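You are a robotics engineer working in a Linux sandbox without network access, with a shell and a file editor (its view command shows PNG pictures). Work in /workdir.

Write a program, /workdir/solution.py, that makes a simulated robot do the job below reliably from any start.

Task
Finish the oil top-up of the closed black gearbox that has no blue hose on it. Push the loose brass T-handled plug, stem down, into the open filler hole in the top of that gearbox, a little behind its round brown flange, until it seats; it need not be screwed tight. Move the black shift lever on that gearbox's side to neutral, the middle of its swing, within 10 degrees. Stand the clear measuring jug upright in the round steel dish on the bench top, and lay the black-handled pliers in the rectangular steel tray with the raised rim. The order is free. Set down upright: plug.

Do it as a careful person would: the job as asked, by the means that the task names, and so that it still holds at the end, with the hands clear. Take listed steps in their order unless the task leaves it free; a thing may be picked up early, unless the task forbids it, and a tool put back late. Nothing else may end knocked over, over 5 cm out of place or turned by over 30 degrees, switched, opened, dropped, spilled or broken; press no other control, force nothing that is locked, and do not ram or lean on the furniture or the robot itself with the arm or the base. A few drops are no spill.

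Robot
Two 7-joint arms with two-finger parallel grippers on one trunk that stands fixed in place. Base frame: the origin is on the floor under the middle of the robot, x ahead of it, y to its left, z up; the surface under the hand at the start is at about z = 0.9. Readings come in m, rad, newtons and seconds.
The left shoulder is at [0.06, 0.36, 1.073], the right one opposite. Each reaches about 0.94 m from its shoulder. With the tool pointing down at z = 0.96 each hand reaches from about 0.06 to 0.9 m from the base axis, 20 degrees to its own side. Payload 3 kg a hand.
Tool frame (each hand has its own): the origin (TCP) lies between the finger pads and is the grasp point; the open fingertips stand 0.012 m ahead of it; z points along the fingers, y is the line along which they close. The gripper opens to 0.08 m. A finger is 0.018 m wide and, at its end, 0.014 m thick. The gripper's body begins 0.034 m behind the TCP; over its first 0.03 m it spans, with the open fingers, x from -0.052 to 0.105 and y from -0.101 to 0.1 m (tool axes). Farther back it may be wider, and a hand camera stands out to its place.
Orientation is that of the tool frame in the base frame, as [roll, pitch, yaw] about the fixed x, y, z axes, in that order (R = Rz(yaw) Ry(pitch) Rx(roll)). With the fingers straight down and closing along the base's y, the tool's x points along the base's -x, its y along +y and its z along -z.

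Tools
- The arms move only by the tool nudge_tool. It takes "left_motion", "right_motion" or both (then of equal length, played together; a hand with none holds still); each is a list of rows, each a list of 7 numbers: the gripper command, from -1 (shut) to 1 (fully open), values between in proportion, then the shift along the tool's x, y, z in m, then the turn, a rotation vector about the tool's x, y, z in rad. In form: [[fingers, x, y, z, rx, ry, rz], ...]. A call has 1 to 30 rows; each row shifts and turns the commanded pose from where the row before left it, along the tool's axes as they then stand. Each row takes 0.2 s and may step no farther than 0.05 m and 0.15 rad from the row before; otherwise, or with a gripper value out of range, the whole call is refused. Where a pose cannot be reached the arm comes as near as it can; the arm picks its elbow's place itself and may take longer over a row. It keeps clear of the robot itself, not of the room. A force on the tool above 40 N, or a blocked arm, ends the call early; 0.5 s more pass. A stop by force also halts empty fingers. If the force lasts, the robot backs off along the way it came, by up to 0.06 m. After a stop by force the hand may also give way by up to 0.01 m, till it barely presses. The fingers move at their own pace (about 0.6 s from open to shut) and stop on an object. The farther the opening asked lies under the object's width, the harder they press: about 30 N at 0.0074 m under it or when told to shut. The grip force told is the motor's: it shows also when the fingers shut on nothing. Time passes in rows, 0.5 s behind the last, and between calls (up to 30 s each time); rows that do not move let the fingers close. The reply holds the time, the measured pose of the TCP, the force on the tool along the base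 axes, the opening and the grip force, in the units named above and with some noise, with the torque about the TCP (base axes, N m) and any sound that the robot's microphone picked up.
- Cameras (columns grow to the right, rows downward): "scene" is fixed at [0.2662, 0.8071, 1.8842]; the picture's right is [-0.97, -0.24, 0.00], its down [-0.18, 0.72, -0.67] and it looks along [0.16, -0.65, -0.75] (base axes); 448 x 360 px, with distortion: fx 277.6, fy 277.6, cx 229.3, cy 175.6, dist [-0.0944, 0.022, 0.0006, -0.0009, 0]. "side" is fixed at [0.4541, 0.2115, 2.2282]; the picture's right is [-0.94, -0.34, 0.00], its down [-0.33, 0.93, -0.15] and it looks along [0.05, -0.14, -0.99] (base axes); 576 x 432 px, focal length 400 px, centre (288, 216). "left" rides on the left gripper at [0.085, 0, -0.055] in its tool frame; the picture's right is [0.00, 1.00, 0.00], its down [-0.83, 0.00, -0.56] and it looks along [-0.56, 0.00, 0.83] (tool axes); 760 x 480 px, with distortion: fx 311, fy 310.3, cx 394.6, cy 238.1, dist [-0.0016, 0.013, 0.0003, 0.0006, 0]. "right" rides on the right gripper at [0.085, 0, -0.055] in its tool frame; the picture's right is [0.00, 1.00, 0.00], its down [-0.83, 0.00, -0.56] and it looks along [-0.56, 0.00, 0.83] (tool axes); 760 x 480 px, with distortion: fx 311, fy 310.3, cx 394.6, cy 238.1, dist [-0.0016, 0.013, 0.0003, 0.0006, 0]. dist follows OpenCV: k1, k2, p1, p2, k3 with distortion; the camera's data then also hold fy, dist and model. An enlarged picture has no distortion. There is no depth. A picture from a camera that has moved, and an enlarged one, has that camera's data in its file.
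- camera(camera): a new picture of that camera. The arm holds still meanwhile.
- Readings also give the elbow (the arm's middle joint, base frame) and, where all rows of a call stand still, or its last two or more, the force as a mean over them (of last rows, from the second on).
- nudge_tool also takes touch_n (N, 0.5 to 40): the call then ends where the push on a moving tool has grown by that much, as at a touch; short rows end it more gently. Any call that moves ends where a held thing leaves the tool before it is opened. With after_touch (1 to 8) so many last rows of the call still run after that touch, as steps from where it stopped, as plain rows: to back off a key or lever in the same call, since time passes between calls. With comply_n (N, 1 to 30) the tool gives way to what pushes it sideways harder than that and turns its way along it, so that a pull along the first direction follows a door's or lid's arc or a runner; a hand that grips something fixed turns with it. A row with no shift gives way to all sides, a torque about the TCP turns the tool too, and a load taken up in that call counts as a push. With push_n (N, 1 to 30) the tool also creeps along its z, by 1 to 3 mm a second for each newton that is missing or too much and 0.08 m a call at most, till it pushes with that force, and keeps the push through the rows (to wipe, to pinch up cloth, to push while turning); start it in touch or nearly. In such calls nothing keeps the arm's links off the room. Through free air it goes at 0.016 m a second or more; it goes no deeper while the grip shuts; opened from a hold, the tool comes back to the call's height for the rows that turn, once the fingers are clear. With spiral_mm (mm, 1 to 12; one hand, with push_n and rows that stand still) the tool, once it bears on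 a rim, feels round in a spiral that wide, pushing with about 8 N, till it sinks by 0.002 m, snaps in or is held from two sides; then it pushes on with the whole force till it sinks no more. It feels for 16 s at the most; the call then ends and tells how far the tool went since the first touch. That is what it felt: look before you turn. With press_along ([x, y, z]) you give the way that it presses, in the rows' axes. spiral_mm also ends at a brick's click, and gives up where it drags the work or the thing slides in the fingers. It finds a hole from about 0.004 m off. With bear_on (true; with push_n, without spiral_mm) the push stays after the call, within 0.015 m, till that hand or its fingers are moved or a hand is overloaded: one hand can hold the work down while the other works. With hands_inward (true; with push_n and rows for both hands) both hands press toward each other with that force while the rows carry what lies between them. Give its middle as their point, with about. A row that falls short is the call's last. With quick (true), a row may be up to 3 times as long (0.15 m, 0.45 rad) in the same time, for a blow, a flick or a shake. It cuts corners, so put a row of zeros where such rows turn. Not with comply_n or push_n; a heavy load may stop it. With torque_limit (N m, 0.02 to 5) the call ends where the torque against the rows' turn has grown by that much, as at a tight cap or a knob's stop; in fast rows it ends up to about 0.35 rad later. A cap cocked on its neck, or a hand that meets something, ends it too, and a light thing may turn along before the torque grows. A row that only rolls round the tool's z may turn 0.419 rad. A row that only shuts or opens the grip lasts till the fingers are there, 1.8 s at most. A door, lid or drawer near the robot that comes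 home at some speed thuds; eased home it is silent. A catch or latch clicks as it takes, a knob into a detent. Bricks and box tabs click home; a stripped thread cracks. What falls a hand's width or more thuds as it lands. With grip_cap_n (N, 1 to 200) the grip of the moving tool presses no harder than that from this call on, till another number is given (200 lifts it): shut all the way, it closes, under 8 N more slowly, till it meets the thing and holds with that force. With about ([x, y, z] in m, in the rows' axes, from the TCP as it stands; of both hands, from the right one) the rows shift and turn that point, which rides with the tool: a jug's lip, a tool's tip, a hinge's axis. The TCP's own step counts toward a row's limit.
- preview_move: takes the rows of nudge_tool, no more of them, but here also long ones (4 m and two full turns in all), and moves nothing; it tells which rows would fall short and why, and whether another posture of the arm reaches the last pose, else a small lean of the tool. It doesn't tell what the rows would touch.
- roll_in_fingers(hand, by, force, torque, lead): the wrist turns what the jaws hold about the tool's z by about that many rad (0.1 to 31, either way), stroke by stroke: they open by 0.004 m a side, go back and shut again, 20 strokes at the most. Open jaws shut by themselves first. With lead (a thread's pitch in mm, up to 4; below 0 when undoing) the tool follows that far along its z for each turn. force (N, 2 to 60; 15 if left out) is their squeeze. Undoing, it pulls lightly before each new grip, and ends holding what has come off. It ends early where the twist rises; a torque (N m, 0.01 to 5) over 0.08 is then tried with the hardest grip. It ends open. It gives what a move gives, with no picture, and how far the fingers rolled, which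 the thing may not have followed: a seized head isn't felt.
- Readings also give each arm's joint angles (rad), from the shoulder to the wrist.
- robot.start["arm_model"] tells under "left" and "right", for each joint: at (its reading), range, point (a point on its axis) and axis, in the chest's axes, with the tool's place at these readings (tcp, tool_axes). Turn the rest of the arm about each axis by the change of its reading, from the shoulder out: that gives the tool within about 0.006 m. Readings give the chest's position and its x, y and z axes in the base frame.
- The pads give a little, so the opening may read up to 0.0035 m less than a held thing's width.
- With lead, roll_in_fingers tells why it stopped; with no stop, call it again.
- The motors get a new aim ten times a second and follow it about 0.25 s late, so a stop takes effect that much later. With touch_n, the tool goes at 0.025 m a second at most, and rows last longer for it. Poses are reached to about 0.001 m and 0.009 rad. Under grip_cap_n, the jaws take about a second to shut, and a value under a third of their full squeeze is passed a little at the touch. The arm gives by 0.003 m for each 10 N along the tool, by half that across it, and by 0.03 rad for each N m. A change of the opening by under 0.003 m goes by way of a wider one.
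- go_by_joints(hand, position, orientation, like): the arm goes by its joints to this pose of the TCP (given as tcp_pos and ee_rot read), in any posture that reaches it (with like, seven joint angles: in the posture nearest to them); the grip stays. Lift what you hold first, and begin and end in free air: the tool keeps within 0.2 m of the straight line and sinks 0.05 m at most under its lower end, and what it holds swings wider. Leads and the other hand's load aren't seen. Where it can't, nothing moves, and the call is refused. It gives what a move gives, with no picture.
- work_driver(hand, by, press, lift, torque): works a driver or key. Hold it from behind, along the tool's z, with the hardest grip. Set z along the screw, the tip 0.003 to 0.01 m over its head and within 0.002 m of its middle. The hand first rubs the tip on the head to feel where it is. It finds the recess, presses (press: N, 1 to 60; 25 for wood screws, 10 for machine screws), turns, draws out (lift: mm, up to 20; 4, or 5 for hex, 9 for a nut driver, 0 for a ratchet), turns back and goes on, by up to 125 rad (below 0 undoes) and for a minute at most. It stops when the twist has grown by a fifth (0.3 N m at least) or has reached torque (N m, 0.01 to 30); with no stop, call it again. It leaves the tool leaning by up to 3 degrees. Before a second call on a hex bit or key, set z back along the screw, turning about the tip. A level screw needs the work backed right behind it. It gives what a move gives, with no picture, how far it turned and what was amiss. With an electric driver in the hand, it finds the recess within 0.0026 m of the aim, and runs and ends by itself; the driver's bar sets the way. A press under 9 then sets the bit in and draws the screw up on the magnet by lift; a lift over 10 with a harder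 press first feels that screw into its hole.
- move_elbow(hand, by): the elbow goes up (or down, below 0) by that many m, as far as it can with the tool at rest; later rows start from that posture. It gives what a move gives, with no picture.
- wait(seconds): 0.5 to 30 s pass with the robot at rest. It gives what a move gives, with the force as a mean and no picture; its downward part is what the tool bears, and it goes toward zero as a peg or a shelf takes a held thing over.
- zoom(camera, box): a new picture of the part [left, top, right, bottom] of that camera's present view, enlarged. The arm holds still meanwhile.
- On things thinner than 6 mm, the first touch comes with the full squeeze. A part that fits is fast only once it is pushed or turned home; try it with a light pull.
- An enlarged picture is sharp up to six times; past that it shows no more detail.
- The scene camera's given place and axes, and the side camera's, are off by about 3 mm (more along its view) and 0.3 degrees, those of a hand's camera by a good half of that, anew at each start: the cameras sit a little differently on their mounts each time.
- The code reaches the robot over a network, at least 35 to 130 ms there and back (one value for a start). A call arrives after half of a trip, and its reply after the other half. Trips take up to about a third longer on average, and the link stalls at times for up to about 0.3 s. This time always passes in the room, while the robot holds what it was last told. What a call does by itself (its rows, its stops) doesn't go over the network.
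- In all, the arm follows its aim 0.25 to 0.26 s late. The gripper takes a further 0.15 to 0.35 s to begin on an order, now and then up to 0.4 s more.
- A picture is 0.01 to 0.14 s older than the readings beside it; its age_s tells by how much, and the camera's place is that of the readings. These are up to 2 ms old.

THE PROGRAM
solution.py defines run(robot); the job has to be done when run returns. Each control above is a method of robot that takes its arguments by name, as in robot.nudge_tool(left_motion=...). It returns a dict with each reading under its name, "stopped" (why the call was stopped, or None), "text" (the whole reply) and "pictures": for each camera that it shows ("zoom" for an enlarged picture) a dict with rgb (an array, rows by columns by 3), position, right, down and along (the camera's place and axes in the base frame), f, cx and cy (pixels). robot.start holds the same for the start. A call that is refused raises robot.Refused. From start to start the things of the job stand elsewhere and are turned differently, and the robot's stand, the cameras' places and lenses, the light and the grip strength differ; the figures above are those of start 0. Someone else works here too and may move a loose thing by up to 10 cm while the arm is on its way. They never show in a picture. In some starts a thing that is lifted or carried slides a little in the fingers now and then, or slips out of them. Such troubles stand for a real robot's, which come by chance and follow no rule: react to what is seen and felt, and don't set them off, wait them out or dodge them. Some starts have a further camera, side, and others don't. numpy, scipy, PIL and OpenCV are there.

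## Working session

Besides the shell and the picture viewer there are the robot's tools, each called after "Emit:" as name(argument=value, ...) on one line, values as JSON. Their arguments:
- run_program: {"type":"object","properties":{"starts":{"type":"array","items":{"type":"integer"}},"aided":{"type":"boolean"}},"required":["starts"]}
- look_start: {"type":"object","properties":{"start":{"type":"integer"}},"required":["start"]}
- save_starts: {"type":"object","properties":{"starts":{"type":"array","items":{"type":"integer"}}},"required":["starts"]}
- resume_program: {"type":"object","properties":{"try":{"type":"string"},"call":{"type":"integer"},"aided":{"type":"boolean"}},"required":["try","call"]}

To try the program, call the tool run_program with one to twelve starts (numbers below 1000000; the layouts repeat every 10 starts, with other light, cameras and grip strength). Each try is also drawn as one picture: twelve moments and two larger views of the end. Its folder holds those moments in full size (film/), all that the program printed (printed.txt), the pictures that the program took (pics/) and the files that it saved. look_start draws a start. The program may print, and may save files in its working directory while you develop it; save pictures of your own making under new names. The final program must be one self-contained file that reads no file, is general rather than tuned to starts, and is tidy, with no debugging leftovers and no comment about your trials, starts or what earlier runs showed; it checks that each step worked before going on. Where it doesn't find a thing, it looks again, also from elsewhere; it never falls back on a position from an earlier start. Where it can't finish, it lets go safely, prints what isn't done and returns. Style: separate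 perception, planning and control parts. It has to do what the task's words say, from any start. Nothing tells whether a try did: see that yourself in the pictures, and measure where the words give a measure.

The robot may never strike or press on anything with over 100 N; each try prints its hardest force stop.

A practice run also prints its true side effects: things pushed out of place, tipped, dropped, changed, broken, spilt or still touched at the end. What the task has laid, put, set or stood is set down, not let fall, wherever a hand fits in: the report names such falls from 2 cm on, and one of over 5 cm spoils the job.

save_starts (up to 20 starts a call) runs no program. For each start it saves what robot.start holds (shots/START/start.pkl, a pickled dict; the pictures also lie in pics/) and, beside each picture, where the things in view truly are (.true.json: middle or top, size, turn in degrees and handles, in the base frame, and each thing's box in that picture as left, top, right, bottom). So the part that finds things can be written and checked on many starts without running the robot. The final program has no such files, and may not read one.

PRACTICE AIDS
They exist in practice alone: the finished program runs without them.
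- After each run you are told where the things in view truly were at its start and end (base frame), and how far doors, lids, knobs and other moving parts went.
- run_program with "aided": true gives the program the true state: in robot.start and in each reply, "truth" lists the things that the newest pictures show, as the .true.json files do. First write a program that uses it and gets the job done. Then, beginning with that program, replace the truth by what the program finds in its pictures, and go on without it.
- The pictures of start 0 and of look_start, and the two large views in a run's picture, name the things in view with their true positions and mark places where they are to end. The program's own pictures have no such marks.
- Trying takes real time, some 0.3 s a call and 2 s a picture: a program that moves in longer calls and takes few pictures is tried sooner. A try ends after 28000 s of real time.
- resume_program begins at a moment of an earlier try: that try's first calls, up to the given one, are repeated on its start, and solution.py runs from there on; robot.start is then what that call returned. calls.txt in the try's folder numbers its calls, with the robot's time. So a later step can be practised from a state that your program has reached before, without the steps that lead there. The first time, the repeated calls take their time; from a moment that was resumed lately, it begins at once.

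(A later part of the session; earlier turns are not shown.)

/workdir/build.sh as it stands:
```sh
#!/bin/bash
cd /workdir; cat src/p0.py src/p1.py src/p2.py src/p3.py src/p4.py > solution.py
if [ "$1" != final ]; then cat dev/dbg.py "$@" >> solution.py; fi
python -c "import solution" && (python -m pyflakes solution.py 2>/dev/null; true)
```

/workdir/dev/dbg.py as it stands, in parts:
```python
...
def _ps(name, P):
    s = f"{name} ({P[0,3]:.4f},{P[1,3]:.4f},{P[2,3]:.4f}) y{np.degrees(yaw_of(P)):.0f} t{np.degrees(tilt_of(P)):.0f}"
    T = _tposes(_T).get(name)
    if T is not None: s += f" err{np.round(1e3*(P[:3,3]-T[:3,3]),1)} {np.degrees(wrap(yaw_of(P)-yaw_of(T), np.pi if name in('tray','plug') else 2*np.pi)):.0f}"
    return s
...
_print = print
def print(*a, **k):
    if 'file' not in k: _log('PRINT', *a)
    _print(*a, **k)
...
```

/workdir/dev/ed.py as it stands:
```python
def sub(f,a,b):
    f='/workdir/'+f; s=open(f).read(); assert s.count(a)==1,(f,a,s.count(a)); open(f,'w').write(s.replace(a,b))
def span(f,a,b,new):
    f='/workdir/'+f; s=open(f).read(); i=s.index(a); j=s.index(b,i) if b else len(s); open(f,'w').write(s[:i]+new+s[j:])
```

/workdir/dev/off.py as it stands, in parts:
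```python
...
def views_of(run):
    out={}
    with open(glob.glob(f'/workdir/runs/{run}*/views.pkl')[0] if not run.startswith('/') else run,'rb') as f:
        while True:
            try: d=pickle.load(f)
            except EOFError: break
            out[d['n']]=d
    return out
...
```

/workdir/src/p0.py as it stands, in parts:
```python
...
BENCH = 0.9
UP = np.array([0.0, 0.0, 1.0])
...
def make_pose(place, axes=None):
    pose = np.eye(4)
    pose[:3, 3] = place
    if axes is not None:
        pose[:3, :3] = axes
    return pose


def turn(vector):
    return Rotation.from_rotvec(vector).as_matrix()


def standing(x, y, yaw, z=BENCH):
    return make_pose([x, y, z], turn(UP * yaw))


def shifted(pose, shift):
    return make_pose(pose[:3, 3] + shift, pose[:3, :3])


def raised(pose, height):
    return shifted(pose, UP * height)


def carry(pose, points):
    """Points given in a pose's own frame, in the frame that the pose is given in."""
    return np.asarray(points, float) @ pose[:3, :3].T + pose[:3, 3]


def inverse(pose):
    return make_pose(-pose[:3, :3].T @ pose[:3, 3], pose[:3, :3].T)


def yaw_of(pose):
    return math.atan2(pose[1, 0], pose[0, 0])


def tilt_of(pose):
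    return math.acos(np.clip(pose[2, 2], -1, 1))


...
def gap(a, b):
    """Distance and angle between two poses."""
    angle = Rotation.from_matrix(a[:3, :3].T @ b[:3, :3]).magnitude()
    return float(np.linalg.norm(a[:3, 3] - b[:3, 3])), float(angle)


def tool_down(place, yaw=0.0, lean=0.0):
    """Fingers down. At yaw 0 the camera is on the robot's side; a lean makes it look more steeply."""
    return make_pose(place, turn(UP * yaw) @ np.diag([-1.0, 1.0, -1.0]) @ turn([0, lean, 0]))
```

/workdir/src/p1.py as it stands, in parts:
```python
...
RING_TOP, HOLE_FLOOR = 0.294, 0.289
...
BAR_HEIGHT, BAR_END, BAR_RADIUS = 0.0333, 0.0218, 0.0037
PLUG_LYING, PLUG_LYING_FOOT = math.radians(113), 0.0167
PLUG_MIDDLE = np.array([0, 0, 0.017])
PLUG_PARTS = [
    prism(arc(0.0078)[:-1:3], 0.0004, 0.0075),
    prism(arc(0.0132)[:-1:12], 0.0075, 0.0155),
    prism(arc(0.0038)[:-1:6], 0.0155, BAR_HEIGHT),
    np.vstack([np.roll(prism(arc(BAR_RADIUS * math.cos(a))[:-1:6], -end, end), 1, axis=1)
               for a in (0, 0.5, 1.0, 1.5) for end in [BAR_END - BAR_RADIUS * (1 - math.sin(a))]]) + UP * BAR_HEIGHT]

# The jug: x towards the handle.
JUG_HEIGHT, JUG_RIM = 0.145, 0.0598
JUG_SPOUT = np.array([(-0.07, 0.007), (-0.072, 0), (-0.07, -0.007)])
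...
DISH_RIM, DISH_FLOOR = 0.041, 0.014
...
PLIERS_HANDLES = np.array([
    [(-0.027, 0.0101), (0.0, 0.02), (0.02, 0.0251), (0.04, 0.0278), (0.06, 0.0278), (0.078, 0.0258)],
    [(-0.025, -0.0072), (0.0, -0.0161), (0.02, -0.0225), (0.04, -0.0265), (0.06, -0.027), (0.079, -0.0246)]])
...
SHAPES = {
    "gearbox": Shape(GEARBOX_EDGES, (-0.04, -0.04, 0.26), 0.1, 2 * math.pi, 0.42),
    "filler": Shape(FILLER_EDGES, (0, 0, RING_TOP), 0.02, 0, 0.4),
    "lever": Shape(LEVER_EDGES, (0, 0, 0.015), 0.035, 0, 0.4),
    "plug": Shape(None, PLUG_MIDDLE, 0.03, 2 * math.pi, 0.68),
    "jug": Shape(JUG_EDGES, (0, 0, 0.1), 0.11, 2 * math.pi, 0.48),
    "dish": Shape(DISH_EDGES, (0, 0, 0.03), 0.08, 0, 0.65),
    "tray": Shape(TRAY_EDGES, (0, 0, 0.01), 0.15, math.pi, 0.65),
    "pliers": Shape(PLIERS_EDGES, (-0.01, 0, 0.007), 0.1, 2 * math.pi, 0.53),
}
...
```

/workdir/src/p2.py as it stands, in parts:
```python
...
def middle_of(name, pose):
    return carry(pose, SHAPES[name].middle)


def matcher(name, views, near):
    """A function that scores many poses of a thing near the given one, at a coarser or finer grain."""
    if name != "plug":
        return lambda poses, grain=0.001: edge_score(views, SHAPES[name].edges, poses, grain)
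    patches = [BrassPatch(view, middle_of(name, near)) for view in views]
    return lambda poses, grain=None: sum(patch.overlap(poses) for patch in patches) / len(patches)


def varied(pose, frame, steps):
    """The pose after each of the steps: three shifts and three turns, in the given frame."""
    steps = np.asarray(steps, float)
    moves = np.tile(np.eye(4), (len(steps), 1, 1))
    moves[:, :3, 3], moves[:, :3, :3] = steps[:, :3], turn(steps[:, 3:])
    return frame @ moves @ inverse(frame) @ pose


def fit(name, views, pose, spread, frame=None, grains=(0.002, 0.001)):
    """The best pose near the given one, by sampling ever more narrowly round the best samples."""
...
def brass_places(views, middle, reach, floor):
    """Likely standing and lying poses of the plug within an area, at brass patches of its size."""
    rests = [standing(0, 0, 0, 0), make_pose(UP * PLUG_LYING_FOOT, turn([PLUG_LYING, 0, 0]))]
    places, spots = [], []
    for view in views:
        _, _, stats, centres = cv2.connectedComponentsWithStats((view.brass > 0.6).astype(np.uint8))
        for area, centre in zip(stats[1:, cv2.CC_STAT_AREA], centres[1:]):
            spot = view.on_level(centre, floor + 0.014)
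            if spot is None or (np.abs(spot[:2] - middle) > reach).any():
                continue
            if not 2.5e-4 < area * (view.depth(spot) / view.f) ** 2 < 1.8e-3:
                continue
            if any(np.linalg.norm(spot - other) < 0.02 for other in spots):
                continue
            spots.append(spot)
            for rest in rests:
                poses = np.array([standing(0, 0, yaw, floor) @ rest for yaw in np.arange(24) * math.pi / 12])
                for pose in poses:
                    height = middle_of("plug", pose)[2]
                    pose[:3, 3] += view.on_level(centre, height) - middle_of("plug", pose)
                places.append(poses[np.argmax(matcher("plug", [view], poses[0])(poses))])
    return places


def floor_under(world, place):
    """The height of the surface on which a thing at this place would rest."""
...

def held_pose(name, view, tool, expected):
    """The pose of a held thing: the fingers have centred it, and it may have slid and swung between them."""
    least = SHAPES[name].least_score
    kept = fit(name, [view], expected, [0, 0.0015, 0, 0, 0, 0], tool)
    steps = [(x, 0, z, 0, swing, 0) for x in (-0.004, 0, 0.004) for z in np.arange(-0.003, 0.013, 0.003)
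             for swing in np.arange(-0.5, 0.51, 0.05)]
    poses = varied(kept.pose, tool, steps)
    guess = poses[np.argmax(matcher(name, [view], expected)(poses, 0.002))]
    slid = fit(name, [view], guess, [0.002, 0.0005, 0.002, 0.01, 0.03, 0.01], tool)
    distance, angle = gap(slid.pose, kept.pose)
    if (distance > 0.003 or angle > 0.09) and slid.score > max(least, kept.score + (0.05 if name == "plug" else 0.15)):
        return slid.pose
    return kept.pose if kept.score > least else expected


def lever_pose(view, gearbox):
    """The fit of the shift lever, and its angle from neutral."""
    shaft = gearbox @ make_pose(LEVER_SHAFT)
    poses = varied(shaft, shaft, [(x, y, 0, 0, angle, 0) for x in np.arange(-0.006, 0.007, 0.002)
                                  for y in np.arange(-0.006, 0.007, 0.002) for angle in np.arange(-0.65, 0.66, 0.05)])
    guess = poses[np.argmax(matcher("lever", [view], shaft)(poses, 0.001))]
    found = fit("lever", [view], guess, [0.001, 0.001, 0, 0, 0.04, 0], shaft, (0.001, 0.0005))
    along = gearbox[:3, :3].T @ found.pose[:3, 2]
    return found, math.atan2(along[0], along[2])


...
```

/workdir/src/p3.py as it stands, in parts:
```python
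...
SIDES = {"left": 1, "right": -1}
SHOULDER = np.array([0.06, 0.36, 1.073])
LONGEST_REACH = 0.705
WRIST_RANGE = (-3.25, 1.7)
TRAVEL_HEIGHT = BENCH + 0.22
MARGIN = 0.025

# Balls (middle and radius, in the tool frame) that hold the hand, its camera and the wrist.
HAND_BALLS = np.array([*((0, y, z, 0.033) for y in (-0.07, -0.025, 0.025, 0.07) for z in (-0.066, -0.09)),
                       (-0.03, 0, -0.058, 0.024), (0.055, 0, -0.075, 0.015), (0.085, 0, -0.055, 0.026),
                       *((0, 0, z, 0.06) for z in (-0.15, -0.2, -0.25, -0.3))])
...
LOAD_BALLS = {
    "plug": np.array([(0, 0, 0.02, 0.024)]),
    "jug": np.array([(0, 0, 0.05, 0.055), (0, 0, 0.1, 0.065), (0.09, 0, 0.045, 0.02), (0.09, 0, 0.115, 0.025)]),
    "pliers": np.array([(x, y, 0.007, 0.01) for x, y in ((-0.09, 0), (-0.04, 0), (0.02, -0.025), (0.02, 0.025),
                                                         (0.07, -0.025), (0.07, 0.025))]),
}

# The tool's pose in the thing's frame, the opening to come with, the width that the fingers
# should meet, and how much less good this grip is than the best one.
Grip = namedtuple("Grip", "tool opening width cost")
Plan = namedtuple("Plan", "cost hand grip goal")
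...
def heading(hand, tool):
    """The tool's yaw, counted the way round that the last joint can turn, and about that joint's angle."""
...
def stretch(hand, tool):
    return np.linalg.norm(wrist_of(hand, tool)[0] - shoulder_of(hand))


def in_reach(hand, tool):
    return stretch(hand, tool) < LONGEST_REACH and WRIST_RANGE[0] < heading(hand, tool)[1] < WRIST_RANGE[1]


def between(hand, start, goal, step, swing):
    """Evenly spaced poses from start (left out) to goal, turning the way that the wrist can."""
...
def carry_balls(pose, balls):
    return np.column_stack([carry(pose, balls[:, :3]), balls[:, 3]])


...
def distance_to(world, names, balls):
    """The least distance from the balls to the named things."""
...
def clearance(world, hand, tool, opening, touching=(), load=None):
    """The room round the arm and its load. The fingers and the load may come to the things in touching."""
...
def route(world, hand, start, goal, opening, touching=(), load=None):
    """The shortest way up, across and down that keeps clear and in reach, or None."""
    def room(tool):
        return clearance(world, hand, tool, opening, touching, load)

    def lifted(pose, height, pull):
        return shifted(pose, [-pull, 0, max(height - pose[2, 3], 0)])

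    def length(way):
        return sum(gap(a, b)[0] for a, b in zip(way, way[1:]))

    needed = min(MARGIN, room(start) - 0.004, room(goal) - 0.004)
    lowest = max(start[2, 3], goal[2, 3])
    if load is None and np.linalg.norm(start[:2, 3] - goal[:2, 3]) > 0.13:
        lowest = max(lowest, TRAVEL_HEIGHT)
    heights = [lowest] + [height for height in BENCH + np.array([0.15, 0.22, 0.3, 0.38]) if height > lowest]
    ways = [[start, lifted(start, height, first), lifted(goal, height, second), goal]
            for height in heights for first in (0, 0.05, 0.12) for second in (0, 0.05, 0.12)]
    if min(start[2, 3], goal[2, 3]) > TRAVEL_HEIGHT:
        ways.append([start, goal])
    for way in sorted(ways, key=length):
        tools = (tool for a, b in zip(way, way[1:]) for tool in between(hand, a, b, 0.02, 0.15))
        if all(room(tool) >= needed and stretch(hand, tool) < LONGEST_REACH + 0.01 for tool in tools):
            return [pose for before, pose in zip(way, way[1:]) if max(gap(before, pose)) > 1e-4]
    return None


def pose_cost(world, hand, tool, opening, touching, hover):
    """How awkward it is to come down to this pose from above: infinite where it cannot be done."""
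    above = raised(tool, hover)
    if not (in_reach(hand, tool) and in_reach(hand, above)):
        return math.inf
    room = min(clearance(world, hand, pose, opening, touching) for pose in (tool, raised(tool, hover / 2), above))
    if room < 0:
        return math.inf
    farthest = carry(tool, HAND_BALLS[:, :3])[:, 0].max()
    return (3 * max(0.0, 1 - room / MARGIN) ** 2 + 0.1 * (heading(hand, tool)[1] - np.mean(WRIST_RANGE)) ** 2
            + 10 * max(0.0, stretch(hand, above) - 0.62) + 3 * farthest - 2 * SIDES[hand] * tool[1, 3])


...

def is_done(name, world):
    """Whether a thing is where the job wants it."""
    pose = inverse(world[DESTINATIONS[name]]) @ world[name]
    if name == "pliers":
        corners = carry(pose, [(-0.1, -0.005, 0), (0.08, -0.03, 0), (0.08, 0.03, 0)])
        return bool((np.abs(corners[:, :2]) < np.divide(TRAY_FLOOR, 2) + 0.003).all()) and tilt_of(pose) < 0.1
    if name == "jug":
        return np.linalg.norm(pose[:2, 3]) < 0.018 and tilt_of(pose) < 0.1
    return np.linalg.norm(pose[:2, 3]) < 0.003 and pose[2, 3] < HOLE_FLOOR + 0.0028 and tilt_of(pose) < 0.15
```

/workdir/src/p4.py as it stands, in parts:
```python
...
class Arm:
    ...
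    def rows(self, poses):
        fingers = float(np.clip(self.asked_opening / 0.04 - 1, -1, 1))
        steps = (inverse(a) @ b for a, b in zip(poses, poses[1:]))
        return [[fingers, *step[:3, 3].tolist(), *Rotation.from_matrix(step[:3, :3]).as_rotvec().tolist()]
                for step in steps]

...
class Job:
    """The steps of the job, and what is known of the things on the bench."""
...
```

View /workdir/v/a.png

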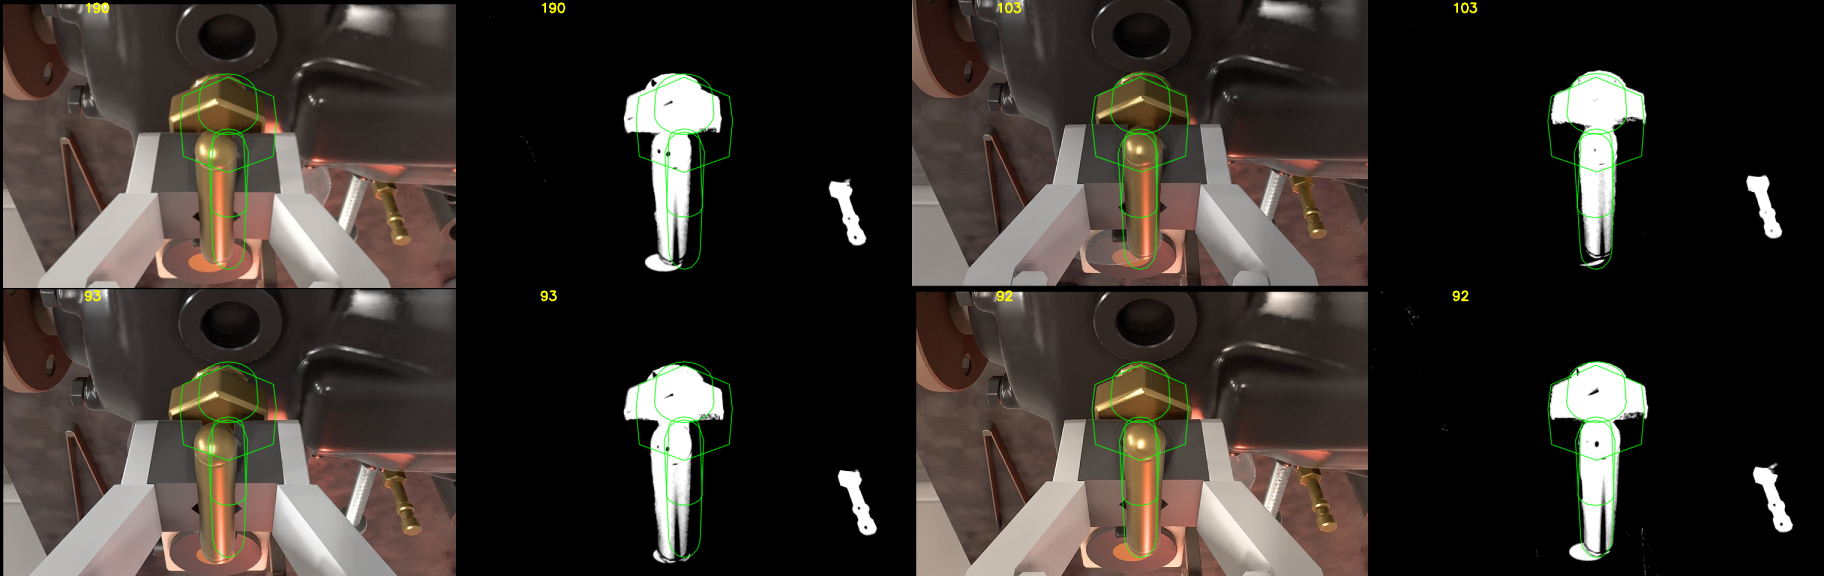

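```bash
cd /workdir && cat > dev/x1.py <<'E'

def _run(robot):
    job = Job(robot); arm = job.arms['left']; arm.asked_opening = 0
    r = robot.wait(seconds=0.5); _print('elbow', r['left_elbow'], r['left_joint angles'], _ps('tool', arm.pose))
    P = arm.pose
    def pv(goals, step=0.5):
        poses = [arm.aim]
        for g in goals: poses += between('left', poses[-1], g, step, 1.0)
        return robot.preview_move(left_motion=arm.rows(poses))['text'][:260].replace('\n', ' | ')
    _print('down', pv([raised(P, -0.05)]))
    for dx, dy in ((0.02, 0), (0.04, 0), (0, 0.03), (0, -0.03)):
        _print(dx, dy, pv([shifted(P, [dx, dy, 0]), shifted(P, [dx, dy, -0.05])])[:120])
    for yaw in (-2, -1, -0.5, 0, 0.5):
        T = tool_down(P[:3, 3], yaw); _print('yaw', yaw, pv([T, raised(T, -0.05)])[:120])
    for by in (0.05, -0.1):
        r = robot.move_elbow(hand='left', by=by); _print('elbow', by, r['left_elbow'], r['left_joint angles'], r['text'][:150].replace('\n', ' | '))
        _print('down', pv([raised(P, -0.05)])[:150])
E
./build.sh dev/x1.py; grep -n "left the tool\|STOP" -B6 runs/009_start1/log.txt | cut -c1-170 | head -30
```

```text
1-lift oil filler plug inhand [-0. -0. 12.] -90.0 0 w 0.0071 42.2 z [0.93, 0.967]
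2:STOP left [0.375 0.114 1.175] stopped in row 7 (left hand): the held thing left the tool; the commanded pose is now the measured one
```

Emit:
resume_program(try="015_start21", call=77, aided=true)

```text
start 21: the program ran to its end; ended at 102 s after 18 calls; force stops 0; side effects: pliers is still touched; picture: runs/016_start21/film.png
truly, at the start (base frame, m): oil filler plug middle [0.39, 0.1, 0.918], turned -90.0 degrees; bolted gearbox middle [0.636, -0.02, 1.065], turned 90.0 degrees; bolted shift lever middle [0.565, -0.118, 1.171], turned to 31.9 degrees (shut -32.0, open 32.0); measuring jug middle [0.27, -0.122, 0.972], turned -90.0 degrees; parts dish top [0.62, -0.314, 0.914], turned -57.0 degrees; circlip pliers middle [0.522, 0.319, 0.905], turned -90.0 degrees; drying tray top [0.336, 0.28, 0.901], turned 15.0 degrees; bolted output coupling middle [0.47, -0.04, 1.112], turned to 0.0 degrees (shut 0.0, open 360.0); inner mounting bolt middle [0.65, -0.207, 1.148], turned to 0.0 degrees (shut 0.0, open 14283.0); bolt shank middle [0.65, -0.17, 1.148], slid to 0.0 (shut 0.0, open 0.063); bolt shank middle [0.65, 0.157, 1.149], slid to 0.0 (shut 0.0, open 0.042); outer mounting bolt middle [0.65, 0.183, 1.149], turned to 0.0 degrees (shut 0.0, open 9474.0)
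truly, at the end (base frame, m): oil filler plug middle [0.39, 0.1, 0.918], turned -90.0 degrees; bolted gearbox middle [0.636, -0.02, 1.065], turned 90.0 degrees; bolted shift lever middle [0.561, -0.118, 1.172], turned to 0.2 degrees (shut -32.0, open 32.0); measuring jug middle [0.609, -0.323, 0.986], turned -135.0 degrees; parts dish top [0.62, -0.314, 0.914], turned -57.0 degrees; circlip pliers middle [0.336, 0.295, 0.958], turned 22.0 degrees; drying tray top [0.335, 0.279, 0.901], turned 14.0 degrees; pliers handle middle [0.33, 0.26, 0.958], turned to -0.0 degrees (shut 0.0, open 14.0); drying tray middle [0.335, 0.279, 0.909], turned 14.0 degrees; neutral switch middle [0.589, 0.253, 0.91], turned -135.0 degrees; breather middle [0.592, 0.233, 0.907], turned 37.0 degrees; washer middle [0.59, 0.212, 0.901], turned -90.0 degrees; cap nut middle [0.593, 0.198, 0.904], turned -90.0 degrees; pump drive gear middle [0.611, 0.304, 0.907], turned -96.0 degrees; pump ring gear middle [0.616, 0.304, 0.907], turned -95.0 degrees; nut middle [0.606, 0.209, 0.903], turned -80.0 degrees
truly, parts that move: bolted shift lever turns from -32 (shut) to 32 (open) degrees: 31.9 at the start, 0.2 to 31.9 on the way, 0.2 at the end; bolted output coupling turns from 0 (shut) to 360 (open) degrees: 0 at the start, 0 to 0 on the way, 0 at the end; inner mounting bolt turns from 0 (shut) to 14283 (open) degrees: 0 at the start, 0 to 0 on the way, 0 at the end; bolt shank slides from 0 (shut) to 63 (open) mm: 0 at the start, 0 to 0 on the way, 0 at the end; bolt shank slides from 0 (shut) to 42 (open) mm: 0 at the start, 0 to 0 on the way, 0 at the end; outer mounting bolt turns from 0 (shut) to 9474 (open) degrees: 0 at the start, 0 to 0 on the way, 0 at the end; bolted input shaft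 turns from 0 (shut) to 360 (open) degrees: 0 at the start, 0 to 0 on the way, 0 at the end; pliers handle turns from 0 (shut) to 14 (open) degrees: -0 at the start, -0 to -0 on the way, -0 at the end
elbow [-0.009, 0.6663, 1.1624] [1.122, -1.415, -1.047, 3.03, -1.103, 1.414, 0.979] tool (0.3159,0.2946,0.9653) y177 t175
down left hand would fall short: row 1 (row 1: the arm would meet the robot's body; short by 0.049 m and 0.0 rad; another posture of the arm reaches the last pose)
0.02 0 left hand would fall short: row 2 (row 2: the arm would meet the robot's body; short by 0.042 m and 0.0 rad; another pos
0.04 0 left hand would fall short: row 2 (row 2: the arm would meet the robot's body; short by 0.033 m and 0.0 rad; another pos
0 0.03 left hand would fall short: row 1, 2 (row 1: the arm would meet the robot's body; short by 0.03 m and 0.0 rad; another p
0 -0.03 left hand would fall short: row 2 (row 2: the arm would meet the robot's body; short by 0.042 m and 0.0 rad; another pos
yaw -2 left hand would fall short: row 4 (row 4: the arm would meet the robot's body; short by 0.035 m and 0.0 rad; another pos
yaw -1 left hand would fall short: row 3 (row 3: the arm would meet the robot's body; short by 0.036 m and 0.0 rad; another pos
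yaw -0.5 left hand would fall short: row 2 (row 2: the arm would meet the robot's body; short by 0.036 m and 0.0 rad; another pos
yaw 0 left hand would fall short: row 2 (row 2: the arm would meet the robot's body; short by 0.027 m and 0.0 rad; another pos
yaw 0.5 left hand would fall short: row 2 (row 2: the arm would meet the robot's body; short by 0.019 m and 0.0 rad; another pos
elbow 0.05 [-0.009, 0.6663, 1.1624] [1.122, -1.415, -1.047, 3.03, -1.103, 1.414, 0.979] t: 100.6 | left_tcp_pos: [0.3159, 0.2946, 0.9653] | left_ee_rot: [-3.131, 0.089, 3.088] | left_ft_force: [0.7, 0.6, -2.5] | left_wrist_torque: [0.03, 0.02, 0.
down left hand would fall short: row 1 (row 1: the arm would meet the robot's body; short by 0.049 m and 0.0 rad; another posture of the arm reaches the la
elbow -0.1 [-0.009, 0.6663, 1.1624] [1.122, -1.415, -1.047, 3.03, -1.103, 1.414, 0.979] t: 101.5 | left_tcp_pos: [0.3159, 0.2946, 0.9653] | left_ee_rot: [-3.131, 0.089, 3.088] | left_ft_force: [0.0, 0.0, -1.7] | left_wrist_torque: [0.01, 0.01, -0
down left hand would fall short: row 1 (row 1: the arm would meet the robot's body; short by 0.049 m and 0.0 rad; another posture of the arm reaches the la
```

```bash
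cd /workdir/dev && cat > w3.py <<'E'
from off import *
from scipy.spatial import ConvexHull
pts=np.vstack(PLUG_PARTS)
vols=[ConvexHull(p).volume for p in PLUG_PARTS]; com=sum(v*p.mean(0) for v,p in zip(vols,PLUG_PARTS))/sum(vols); print(com,vols)
rng=np.random.default_rng(0); import collections
C=collections.Counter()
for k in range(400):
    d=rng.normal(size=3); d/=np.linalg.norm(d)
    h=lambda D:((pts-com)@D.T).max(0)
    for s in (0.05,)*60+(0.01,)*40+(0.002,)*20:
        D=d+s*rng.normal(size=(40,3)); D[0]=d; D/=np.linalg.norm(D,axis=1)[:,None]; d=D[np.argmin(h(D))]
    C[tuple(np.round([abs(d[0]),abs(d[1]),d[2]],1))+(round(float(h(d[None])[0]),4),)]+=1
print(C.most_common(8))
E
python w3.py; grep -h "oil filler plug" ../runs/015_start28/pics/*.true.json 2>/dev/null | head -2; python - <<'E'
from off import *
V=views_of('015_start28'); print(V[max(V)]['truth']['oil filler plug'])
E
```

```text
[-0.      0.      0.0164] [1.3416061199839828e-06, 3.6215103925296133e-06, 7.710960000000004e-07, 1.6769735397205678e-06]
[((np.float64(0.0), np.float64(0.9), np.float64(0.4), 0.0102), 234), ((np.float64(0.8), np.float64(0.5), np.float64(-0.3), 0.0136), 146), ((np.float64(0.0), np.float64(0.0), np.float64(-1.0), 0.016), 20)]
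{'name': 'oil filler plug', 'centre': [0.398, 0.117, 0.91], 'size': [0.044, 0.023, 0.037], 'yaw': 112.0, 'tilt': 113, 'foot_top_z': [0.892, 0.928]}
```

```bash
cd /workdir && cp -r src src_015 && cd dev && cat > ch1.py <<'E'
from ed import *
# ---- p0
sub('src/p0.py','''def carry(pose, points):''','''def backed(tool, distance):
    """The tool drawn back along its fingers."""
    return shifted(tool, -distance * tool[:3, 2])


def carry(pose, points):''')
# ---- p1
sub('src/p1.py','''PLUG_LYING, PLUG_LYING_FOOT = math.radians(113), 0.0167
''','')
sub('src/p1.py','''
# The jug: x towards the handle.''','''# It rests on its stem, on its side with the bar level, or on its side and one end of the bar.
PLUG_RESTS = [shifted(rest, -UP * carry(rest, np.vstack(PLUG_PARTS))[:, 2].min())
              for tilt, roll in ((0, 0), (113, 0), (73, 60), (73, -60))
              for rest in [make_pose(0, turn([math.radians(tilt), 0, 0]) @ turn(UP * math.radians(roll)))]]

# The jug: x towards the handle.''')
sub('src/p1.py','0.1, 2 * math.pi, 0.42)','0.1, 2 * math.pi, 0.45)')
sub('src/p1.py','0.11, 2 * math.pi, 0.48)','0.11, 2 * math.pi, 0.55)')
sub('src/p1.py','0.1, 2 * math.pi, 0.53)','0.1, 2 * math.pi, 0.52)')
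# ---- p2
sub('src/p2.py','''    rests = [standing(0, 0, 0, 0), make_pose(UP * PLUG_LYING_FOOT, turn([PLUG_LYING, 0, 0]))]
''','')
sub('src/p2.py','for rest in rests:','for rest in PLUG_RESTS:')
sub('src/p2.py','"""Likely standing and lying poses of the plug','"""Likely resting poses of the plug')
span('src/p2.py','def held_pose(','def lever_pose(','''class HeldPlug:
    """Follows the plug between the fingers, against a view taken as they closed on it.

    Only a change from that view counts, so that the errors of the camera's mount drop out.
    """

    def __init__(self, view, tool, pose):
        centred = fit("plug", [view], pose, [0, 0.0015, 0, 0, 0, 0], tool).pose
        self.first = inverse(tool) @ centred
        self.first_seen = inverse(tool) @ self.refined(view, tool, centred).pose

    @staticmethod
    def refined(view, tool, guess):
        return fit("plug", [view], guess, [0.002, 0.0003, 0.002, 0, 0.04, 0], tool)

    def pose_in_hand(self, view, tool):
        steps = [(x, 0, z, 0, swing, 0) for x in np.arange(-0.008, 0.009, 0.002) for z in np.arange(-0.002, 0.013, 0.002)
                 for swing in np.arange(-0.5, 0.51, 0.1)]
        unmoved = tool @ self.first_seen
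        score = matcher("plug", [view], unmoved)
        poses = varied(unmoved, tool, steps)
        slid = self.refined(view, tool, poses[np.argmax(score(poses))])
        if slid.score < max(SHAPES["plug"].least_score, score(unmoved[None])[0] + 0.04):
            return self.first
        return inverse(tool) @ slid.pose @ inverse(self.first_seen) @ self.first


''')
# ---- p3
sub('src/p3.py','LONGEST_REACH = 0.705','SHORTEST_REACH, LONGEST_REACH = 0.18, 0.705')
sub('src/p3.py','''# The tool's pose in the thing's frame, the opening to come with, the width that the fingers
# should meet, and how much less good this grip is than the best one.
Grip = namedtuple("Grip", "tool opening width cost")''','''# The tool's pose in the thing's frame, the opening to come with, the least and greatest width that
# the fingers may meet, and how much less good this grip is than the best one.
Grip = namedtuple("Grip", "tool opening narrowest widest cost")''')
sub('src/p3.py','''    return stretch(hand, tool) < LONGEST_REACH and WRIST_RANGE[0] < heading(hand, tool)[1] < WRIST_RANGE[1]''',
'''    return (SHORTEST_REACH < stretch(hand, tool) < LONGEST_REACH
            and WRIST_RANGE[0] < heading(hand, tool)[1] < WRIST_RANGE[1])''')
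span('src/p3.py','''    ways = [[start, lifted(start''','''def pose_cost''','''    ways = [[start, leave, lifted(leave, height, first), lifted(enter, height, second), enter, goal]
            for leave in (start, backed(start, 0.09)) for enter in (goal, backed(goal, 0.09))
            for height in heights for first in (0, 0.05, 0.12) for second in (0, 0.05, 0.12)]
    if min(start[2, 3], goal[2, 3]) > TRAVEL_HEIGHT:
        ways.append([start, goal])
    for way in sorted(ways, key=length):
        tools = (tool for a, b in zip(way, way[1:]) for tool in between(hand, a, b, 0.02, 0.15))
        if all(SHORTEST_REACH - 0.01 < stretch(hand, tool) < LONGEST_REACH + 0.01 and room(tool) >= needed
               for tool in tools):
            return [pose for before, pose in zip(way, way[1:]) if max(gap(before, pose)) > 1e-4]
    return None


''')
sub('src/p3.py','''        return sum(gap(a, b)[0] for a, b in zip(way, way[1:]))
''','''        legs = np.linalg.norm(np.diff([pose[:3, 3] for pose in way], axis=0), axis=1)
        return legs.sum() + 0.01 * np.count_nonzero(legs)
''')
span('src/p3.py','def pose_cost','def is_done','''def pose_cost(world, hand, tool, hover, opening, touching):
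    """How awkward it is to come to this pose from the one that hovers over it: infinite where it cannot be done."""
    if not (in_reach(hand, tool) and in_reach(hand, hover)):
        return math.inf
    room = min(clearance(world, hand, pose, opening, touching) for pose in (tool, hover))
    if room < 0:
        return math.inf
    farthest = carry(tool, HAND_BALLS[:, :3])[:, 0].max()
    return (3 * max(0.0, 1 - room / MARGIN) ** 2 + 0.1 * (heading(hand, tool)[1] - np.mean(WRIST_RANGE)) ** 2
            + 10 * max(0.0, stretch(hand, hover) - 0.62) + 30 * max(0.0, 0.23 - stretch(hand, tool))
            + 3 * farthest - 2 * SIDES[hand] * tool[1, 3])


def high_stop(world, hand, tool, opening, touching):
    """The farthest pose straight behind the tool's from which to look, as far as reach and room allow."""
    for distance in (0.11, 0.09, 0.07):
        stop = backed(tool, distance)
        if in_reach(hand, stop) and clearance(world, hand, stop, opening, touching) > 0.005:
            return stop
    return backed(tool, 0.055)


def without(world, name):
    return {other: pose for other, pose in world.items() if other != name}


def touchable(world, name):
    """A thing and what it rests on."""
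    place = middle_of(name, world[name])
    return [name] + {0: [], DISH_FLOOR: ["dish"], HOLE_FLOOR: ["gearbox"]}[round(floor_under(world, place) - BENCH, 4)]


def is_upright(pose):
    return tilt_of(pose) < 0.4


def firm_grips(name):
    """The ways to take an upright thing to its goal: the jug by its wall, the pliers by a handle, the plug by its bar."""
    flips = (0, math.pi)
    if name == "jug":
        wall = make_pose([JUG_RIM - 0.002, 0, JUG_HEIGHT - 0.023], turn([0, 0.08, 0]))
        return [Grip(standing(0, 0, side * angle, 0) @ wall @ tool_down([0, 0, 0], math.pi / 2 + flip),
                     0.05, 0.0015, 0.009, abs(angle - 1.5))
                for side in (-1, 1) for angle in (1.0, 1.25, 1.5, 1.75, 2.0) for flip in flips]
    if name == "pliers":
        return [Grip(tool_down([*handle[1:3].mean(axis=0), 0.014], math.atan2(*(handle[2] - handle[1])[::-1]) + flip),
                     0.024, 0.004, 0.015, 0) for handle in PLIERS_HANDLES for flip in flips]
    return [Grip(tool_down([0, 0, BAR_HEIGHT - 0.003], flip, lean), 0.036, 0.003, 0.012, 4 * abs(lean))
            for flip in flips for lean in (-0.2, 0, 0.2)]


def bar_end_grips(pose):
    """The ways to take a lying plug by the two ends of its bar, if that is level."""
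    if abs(pose[2, 0]) > 0.3:
        return []
    place = carry(pose, [0, 0, BAR_HEIGHT]) + UP * 0.008
    return [Grip(inverse(pose) @ tool_down(place, yaw_of(pose) + side * math.pi / 2, lean), 0.06, 0.036, 0.048,
                 4 * abs(lean)) for side in (-1, 1) for lean in (-0.45, -0.25, 0, 0.25)]


def loose_grips(pose):
    """The ways to take the plug anyhow, best square to its bar."""
    place = middle_of("plug", pose) + UP * 0.006
    tools = [(tool_down(place, yaw_of(pose) + yaw, lean), 2 * abs(lean) + 1.5 * abs(math.sin(2 * yaw)))
             for yaw in np.arange(16) * math.pi / 8 for lean in (-0.35, 0, 0.35, 0.7, 1.0)]
    return [Grip(inverse(pose) @ tool, 0.06, 0.003, 0.05, cost) for tool, cost in tools]


def goals_for(name, world):
    """The poses in which a thing may end, each with how much less good it is than the best."""
    if name == "plug":
        return [(world["gearbox"] @ standing(0, 0, yaw, HOLE_FLOOR), 0) for yaw in np.arange(12) * math.pi / 6]
    if name == "pliers":
        return [(world["tray"] @ standing(0, aside, flip + yaw, 0.002) @ standing(0.01, 0, 0, 0),
                 2 * abs(yaw) + 12 * abs(aside))
                for flip in (0, math.pi) for yaw, aside in ((0, 0), (-0.25, 0), (0.25, 0), (0, -0.03), (0, 0.03))]
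    x, y = world["dish"][:2, 3]
    return [(standing(x, y, math.pi + yaw, BENCH + DISH_FLOOR), max(0.0, abs(yaw) - 0.6) ** 2)
            for yaw in np.arange(-12, 12) * math.pi / 12]


def goal_plans(world, name, hand, grip, start, goals):
    """The ways to put down a thing that this hand holds by this grip, coming from start; the best first."""
    plans = []
    others = without(world, name)
    for goal, cost in goals:
        tool = goal @ grip.tool
        touching = touchable({**others, name: goal}, name) if name == "plug" else []
        cost += pose_cost(others, hand, tool, raised(tool, HOVER[name]), grip.opening, touching)
        cost += 0.3 * abs(heading(hand, tool)[0] - heading(hand, start)[0])
        if name == "jug":
            cost += 4 * max(0.0, 1 - distance_to(world, ["gearbox"], carry_balls(goal, LOAD_BALLS[name])) / MARGIN)
        plans.append(Plan(cost, hand, grip, goal))
    return sorted((plan for plan in plans if plan.cost < math.inf), key=lambda plan: plan.cost)


def grip_plans(world, name, grips, goals, failed):
    """The ways to take a thing to one of the goals: the best first, and those near a failed tool pose last."""
    plans = []
    for hand in SIDES:
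        for grip in grips:
            tool = world[name] @ grip.tool
            cost = grip.cost + pose_cost(world, hand, tool, backed(tool, HOVER[name]), grip.opening,
                                         touchable(world, name))
            cost += 4 * sum(distance < 0.012 and angle < 0.15 for distance, angle in (gap(tool, t) for t in failed))
            if cost < math.inf:
                ends = goal_plans(world, name, hand, grip, tool, goals)
                plans += [end._replace(cost=cost + end.cost) for end in ends[:1]]
    return sorted(plans, key=lambda plan: plan.cost)


def plans_to_goal(world, name, failed):
    grips = firm_grips(name) if is_upright(world[name]) else []
    return grip_plans(world, name, grips, goals_for(name, world), failed)


def plans_to_stand(world, name, failed):
    """The ways to stand the plug up where it lies on the bench."""
    pose = world[name]
    lies_free = not is_upright(pose) and touchable(world, name) == [name]
    return grip_plans(world, name, bar_end_grips(pose) if lies_free else [], [(pose, 0)], failed)


def plans_to_put_aside(world, name, failed, home):
    """The ways to bring a thing to a free place near its home, from where it can be taken on to its goal."""
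    pose, others = world[name], without(world, name)
    middle = middle_of(name, pose)
    grips = loose_grips(pose) if name == "plug" else firm_grips(name)
    places = [home[:2, 3] + (x, y) for x in np.arange(-3, 2) * 0.04 for y in np.arange(-10, 11) * 0.04]
    for place in sorted(places, key=lambda place: np.linalg.norm(place - home[:2, 3])):
        upright = standing(*place, yaw_of(pose))
        if place[0] < 0.28 or distance_to(others, others, carry_balls(upright, LOAD_BALLS[name])) < 0.04:
            continue
        if plans_to_goal({**others, name: upright}, name, []):
            goal = shifted(pose, [*(place - middle[:2]), BENCH - floor_under(world, middle)])
            plans = grip_plans(world, name, grips, [(goal, 0)], failed)
            if plans:
                return plans
    return []


''')
sub('src/p3.py','''TRAVEL_HEIGHT = BENCH + 0.22
MARGIN = 0.025
''','''TRAVEL_HEIGHT = BENCH + 0.22
MARGIN = 0.025
DESTINATIONS = {"plug": "gearbox", "jug": "dish", "pliers": "tray"}
HOVER = {"plug": 0.06, "jug": 0.055, "pliers": 0.05}
''')
E
python ch1.py && grep -n "^DESTIN\|^HOVER" ../src/p3.py
```

```text
10:DESTINATIONS = {"plug": "gearbox", "jug": "dish", "pliers": "tray"}
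11:HOVER = {"plug": 0.06, "jug": 0.055, "pliers": 0.05}
```

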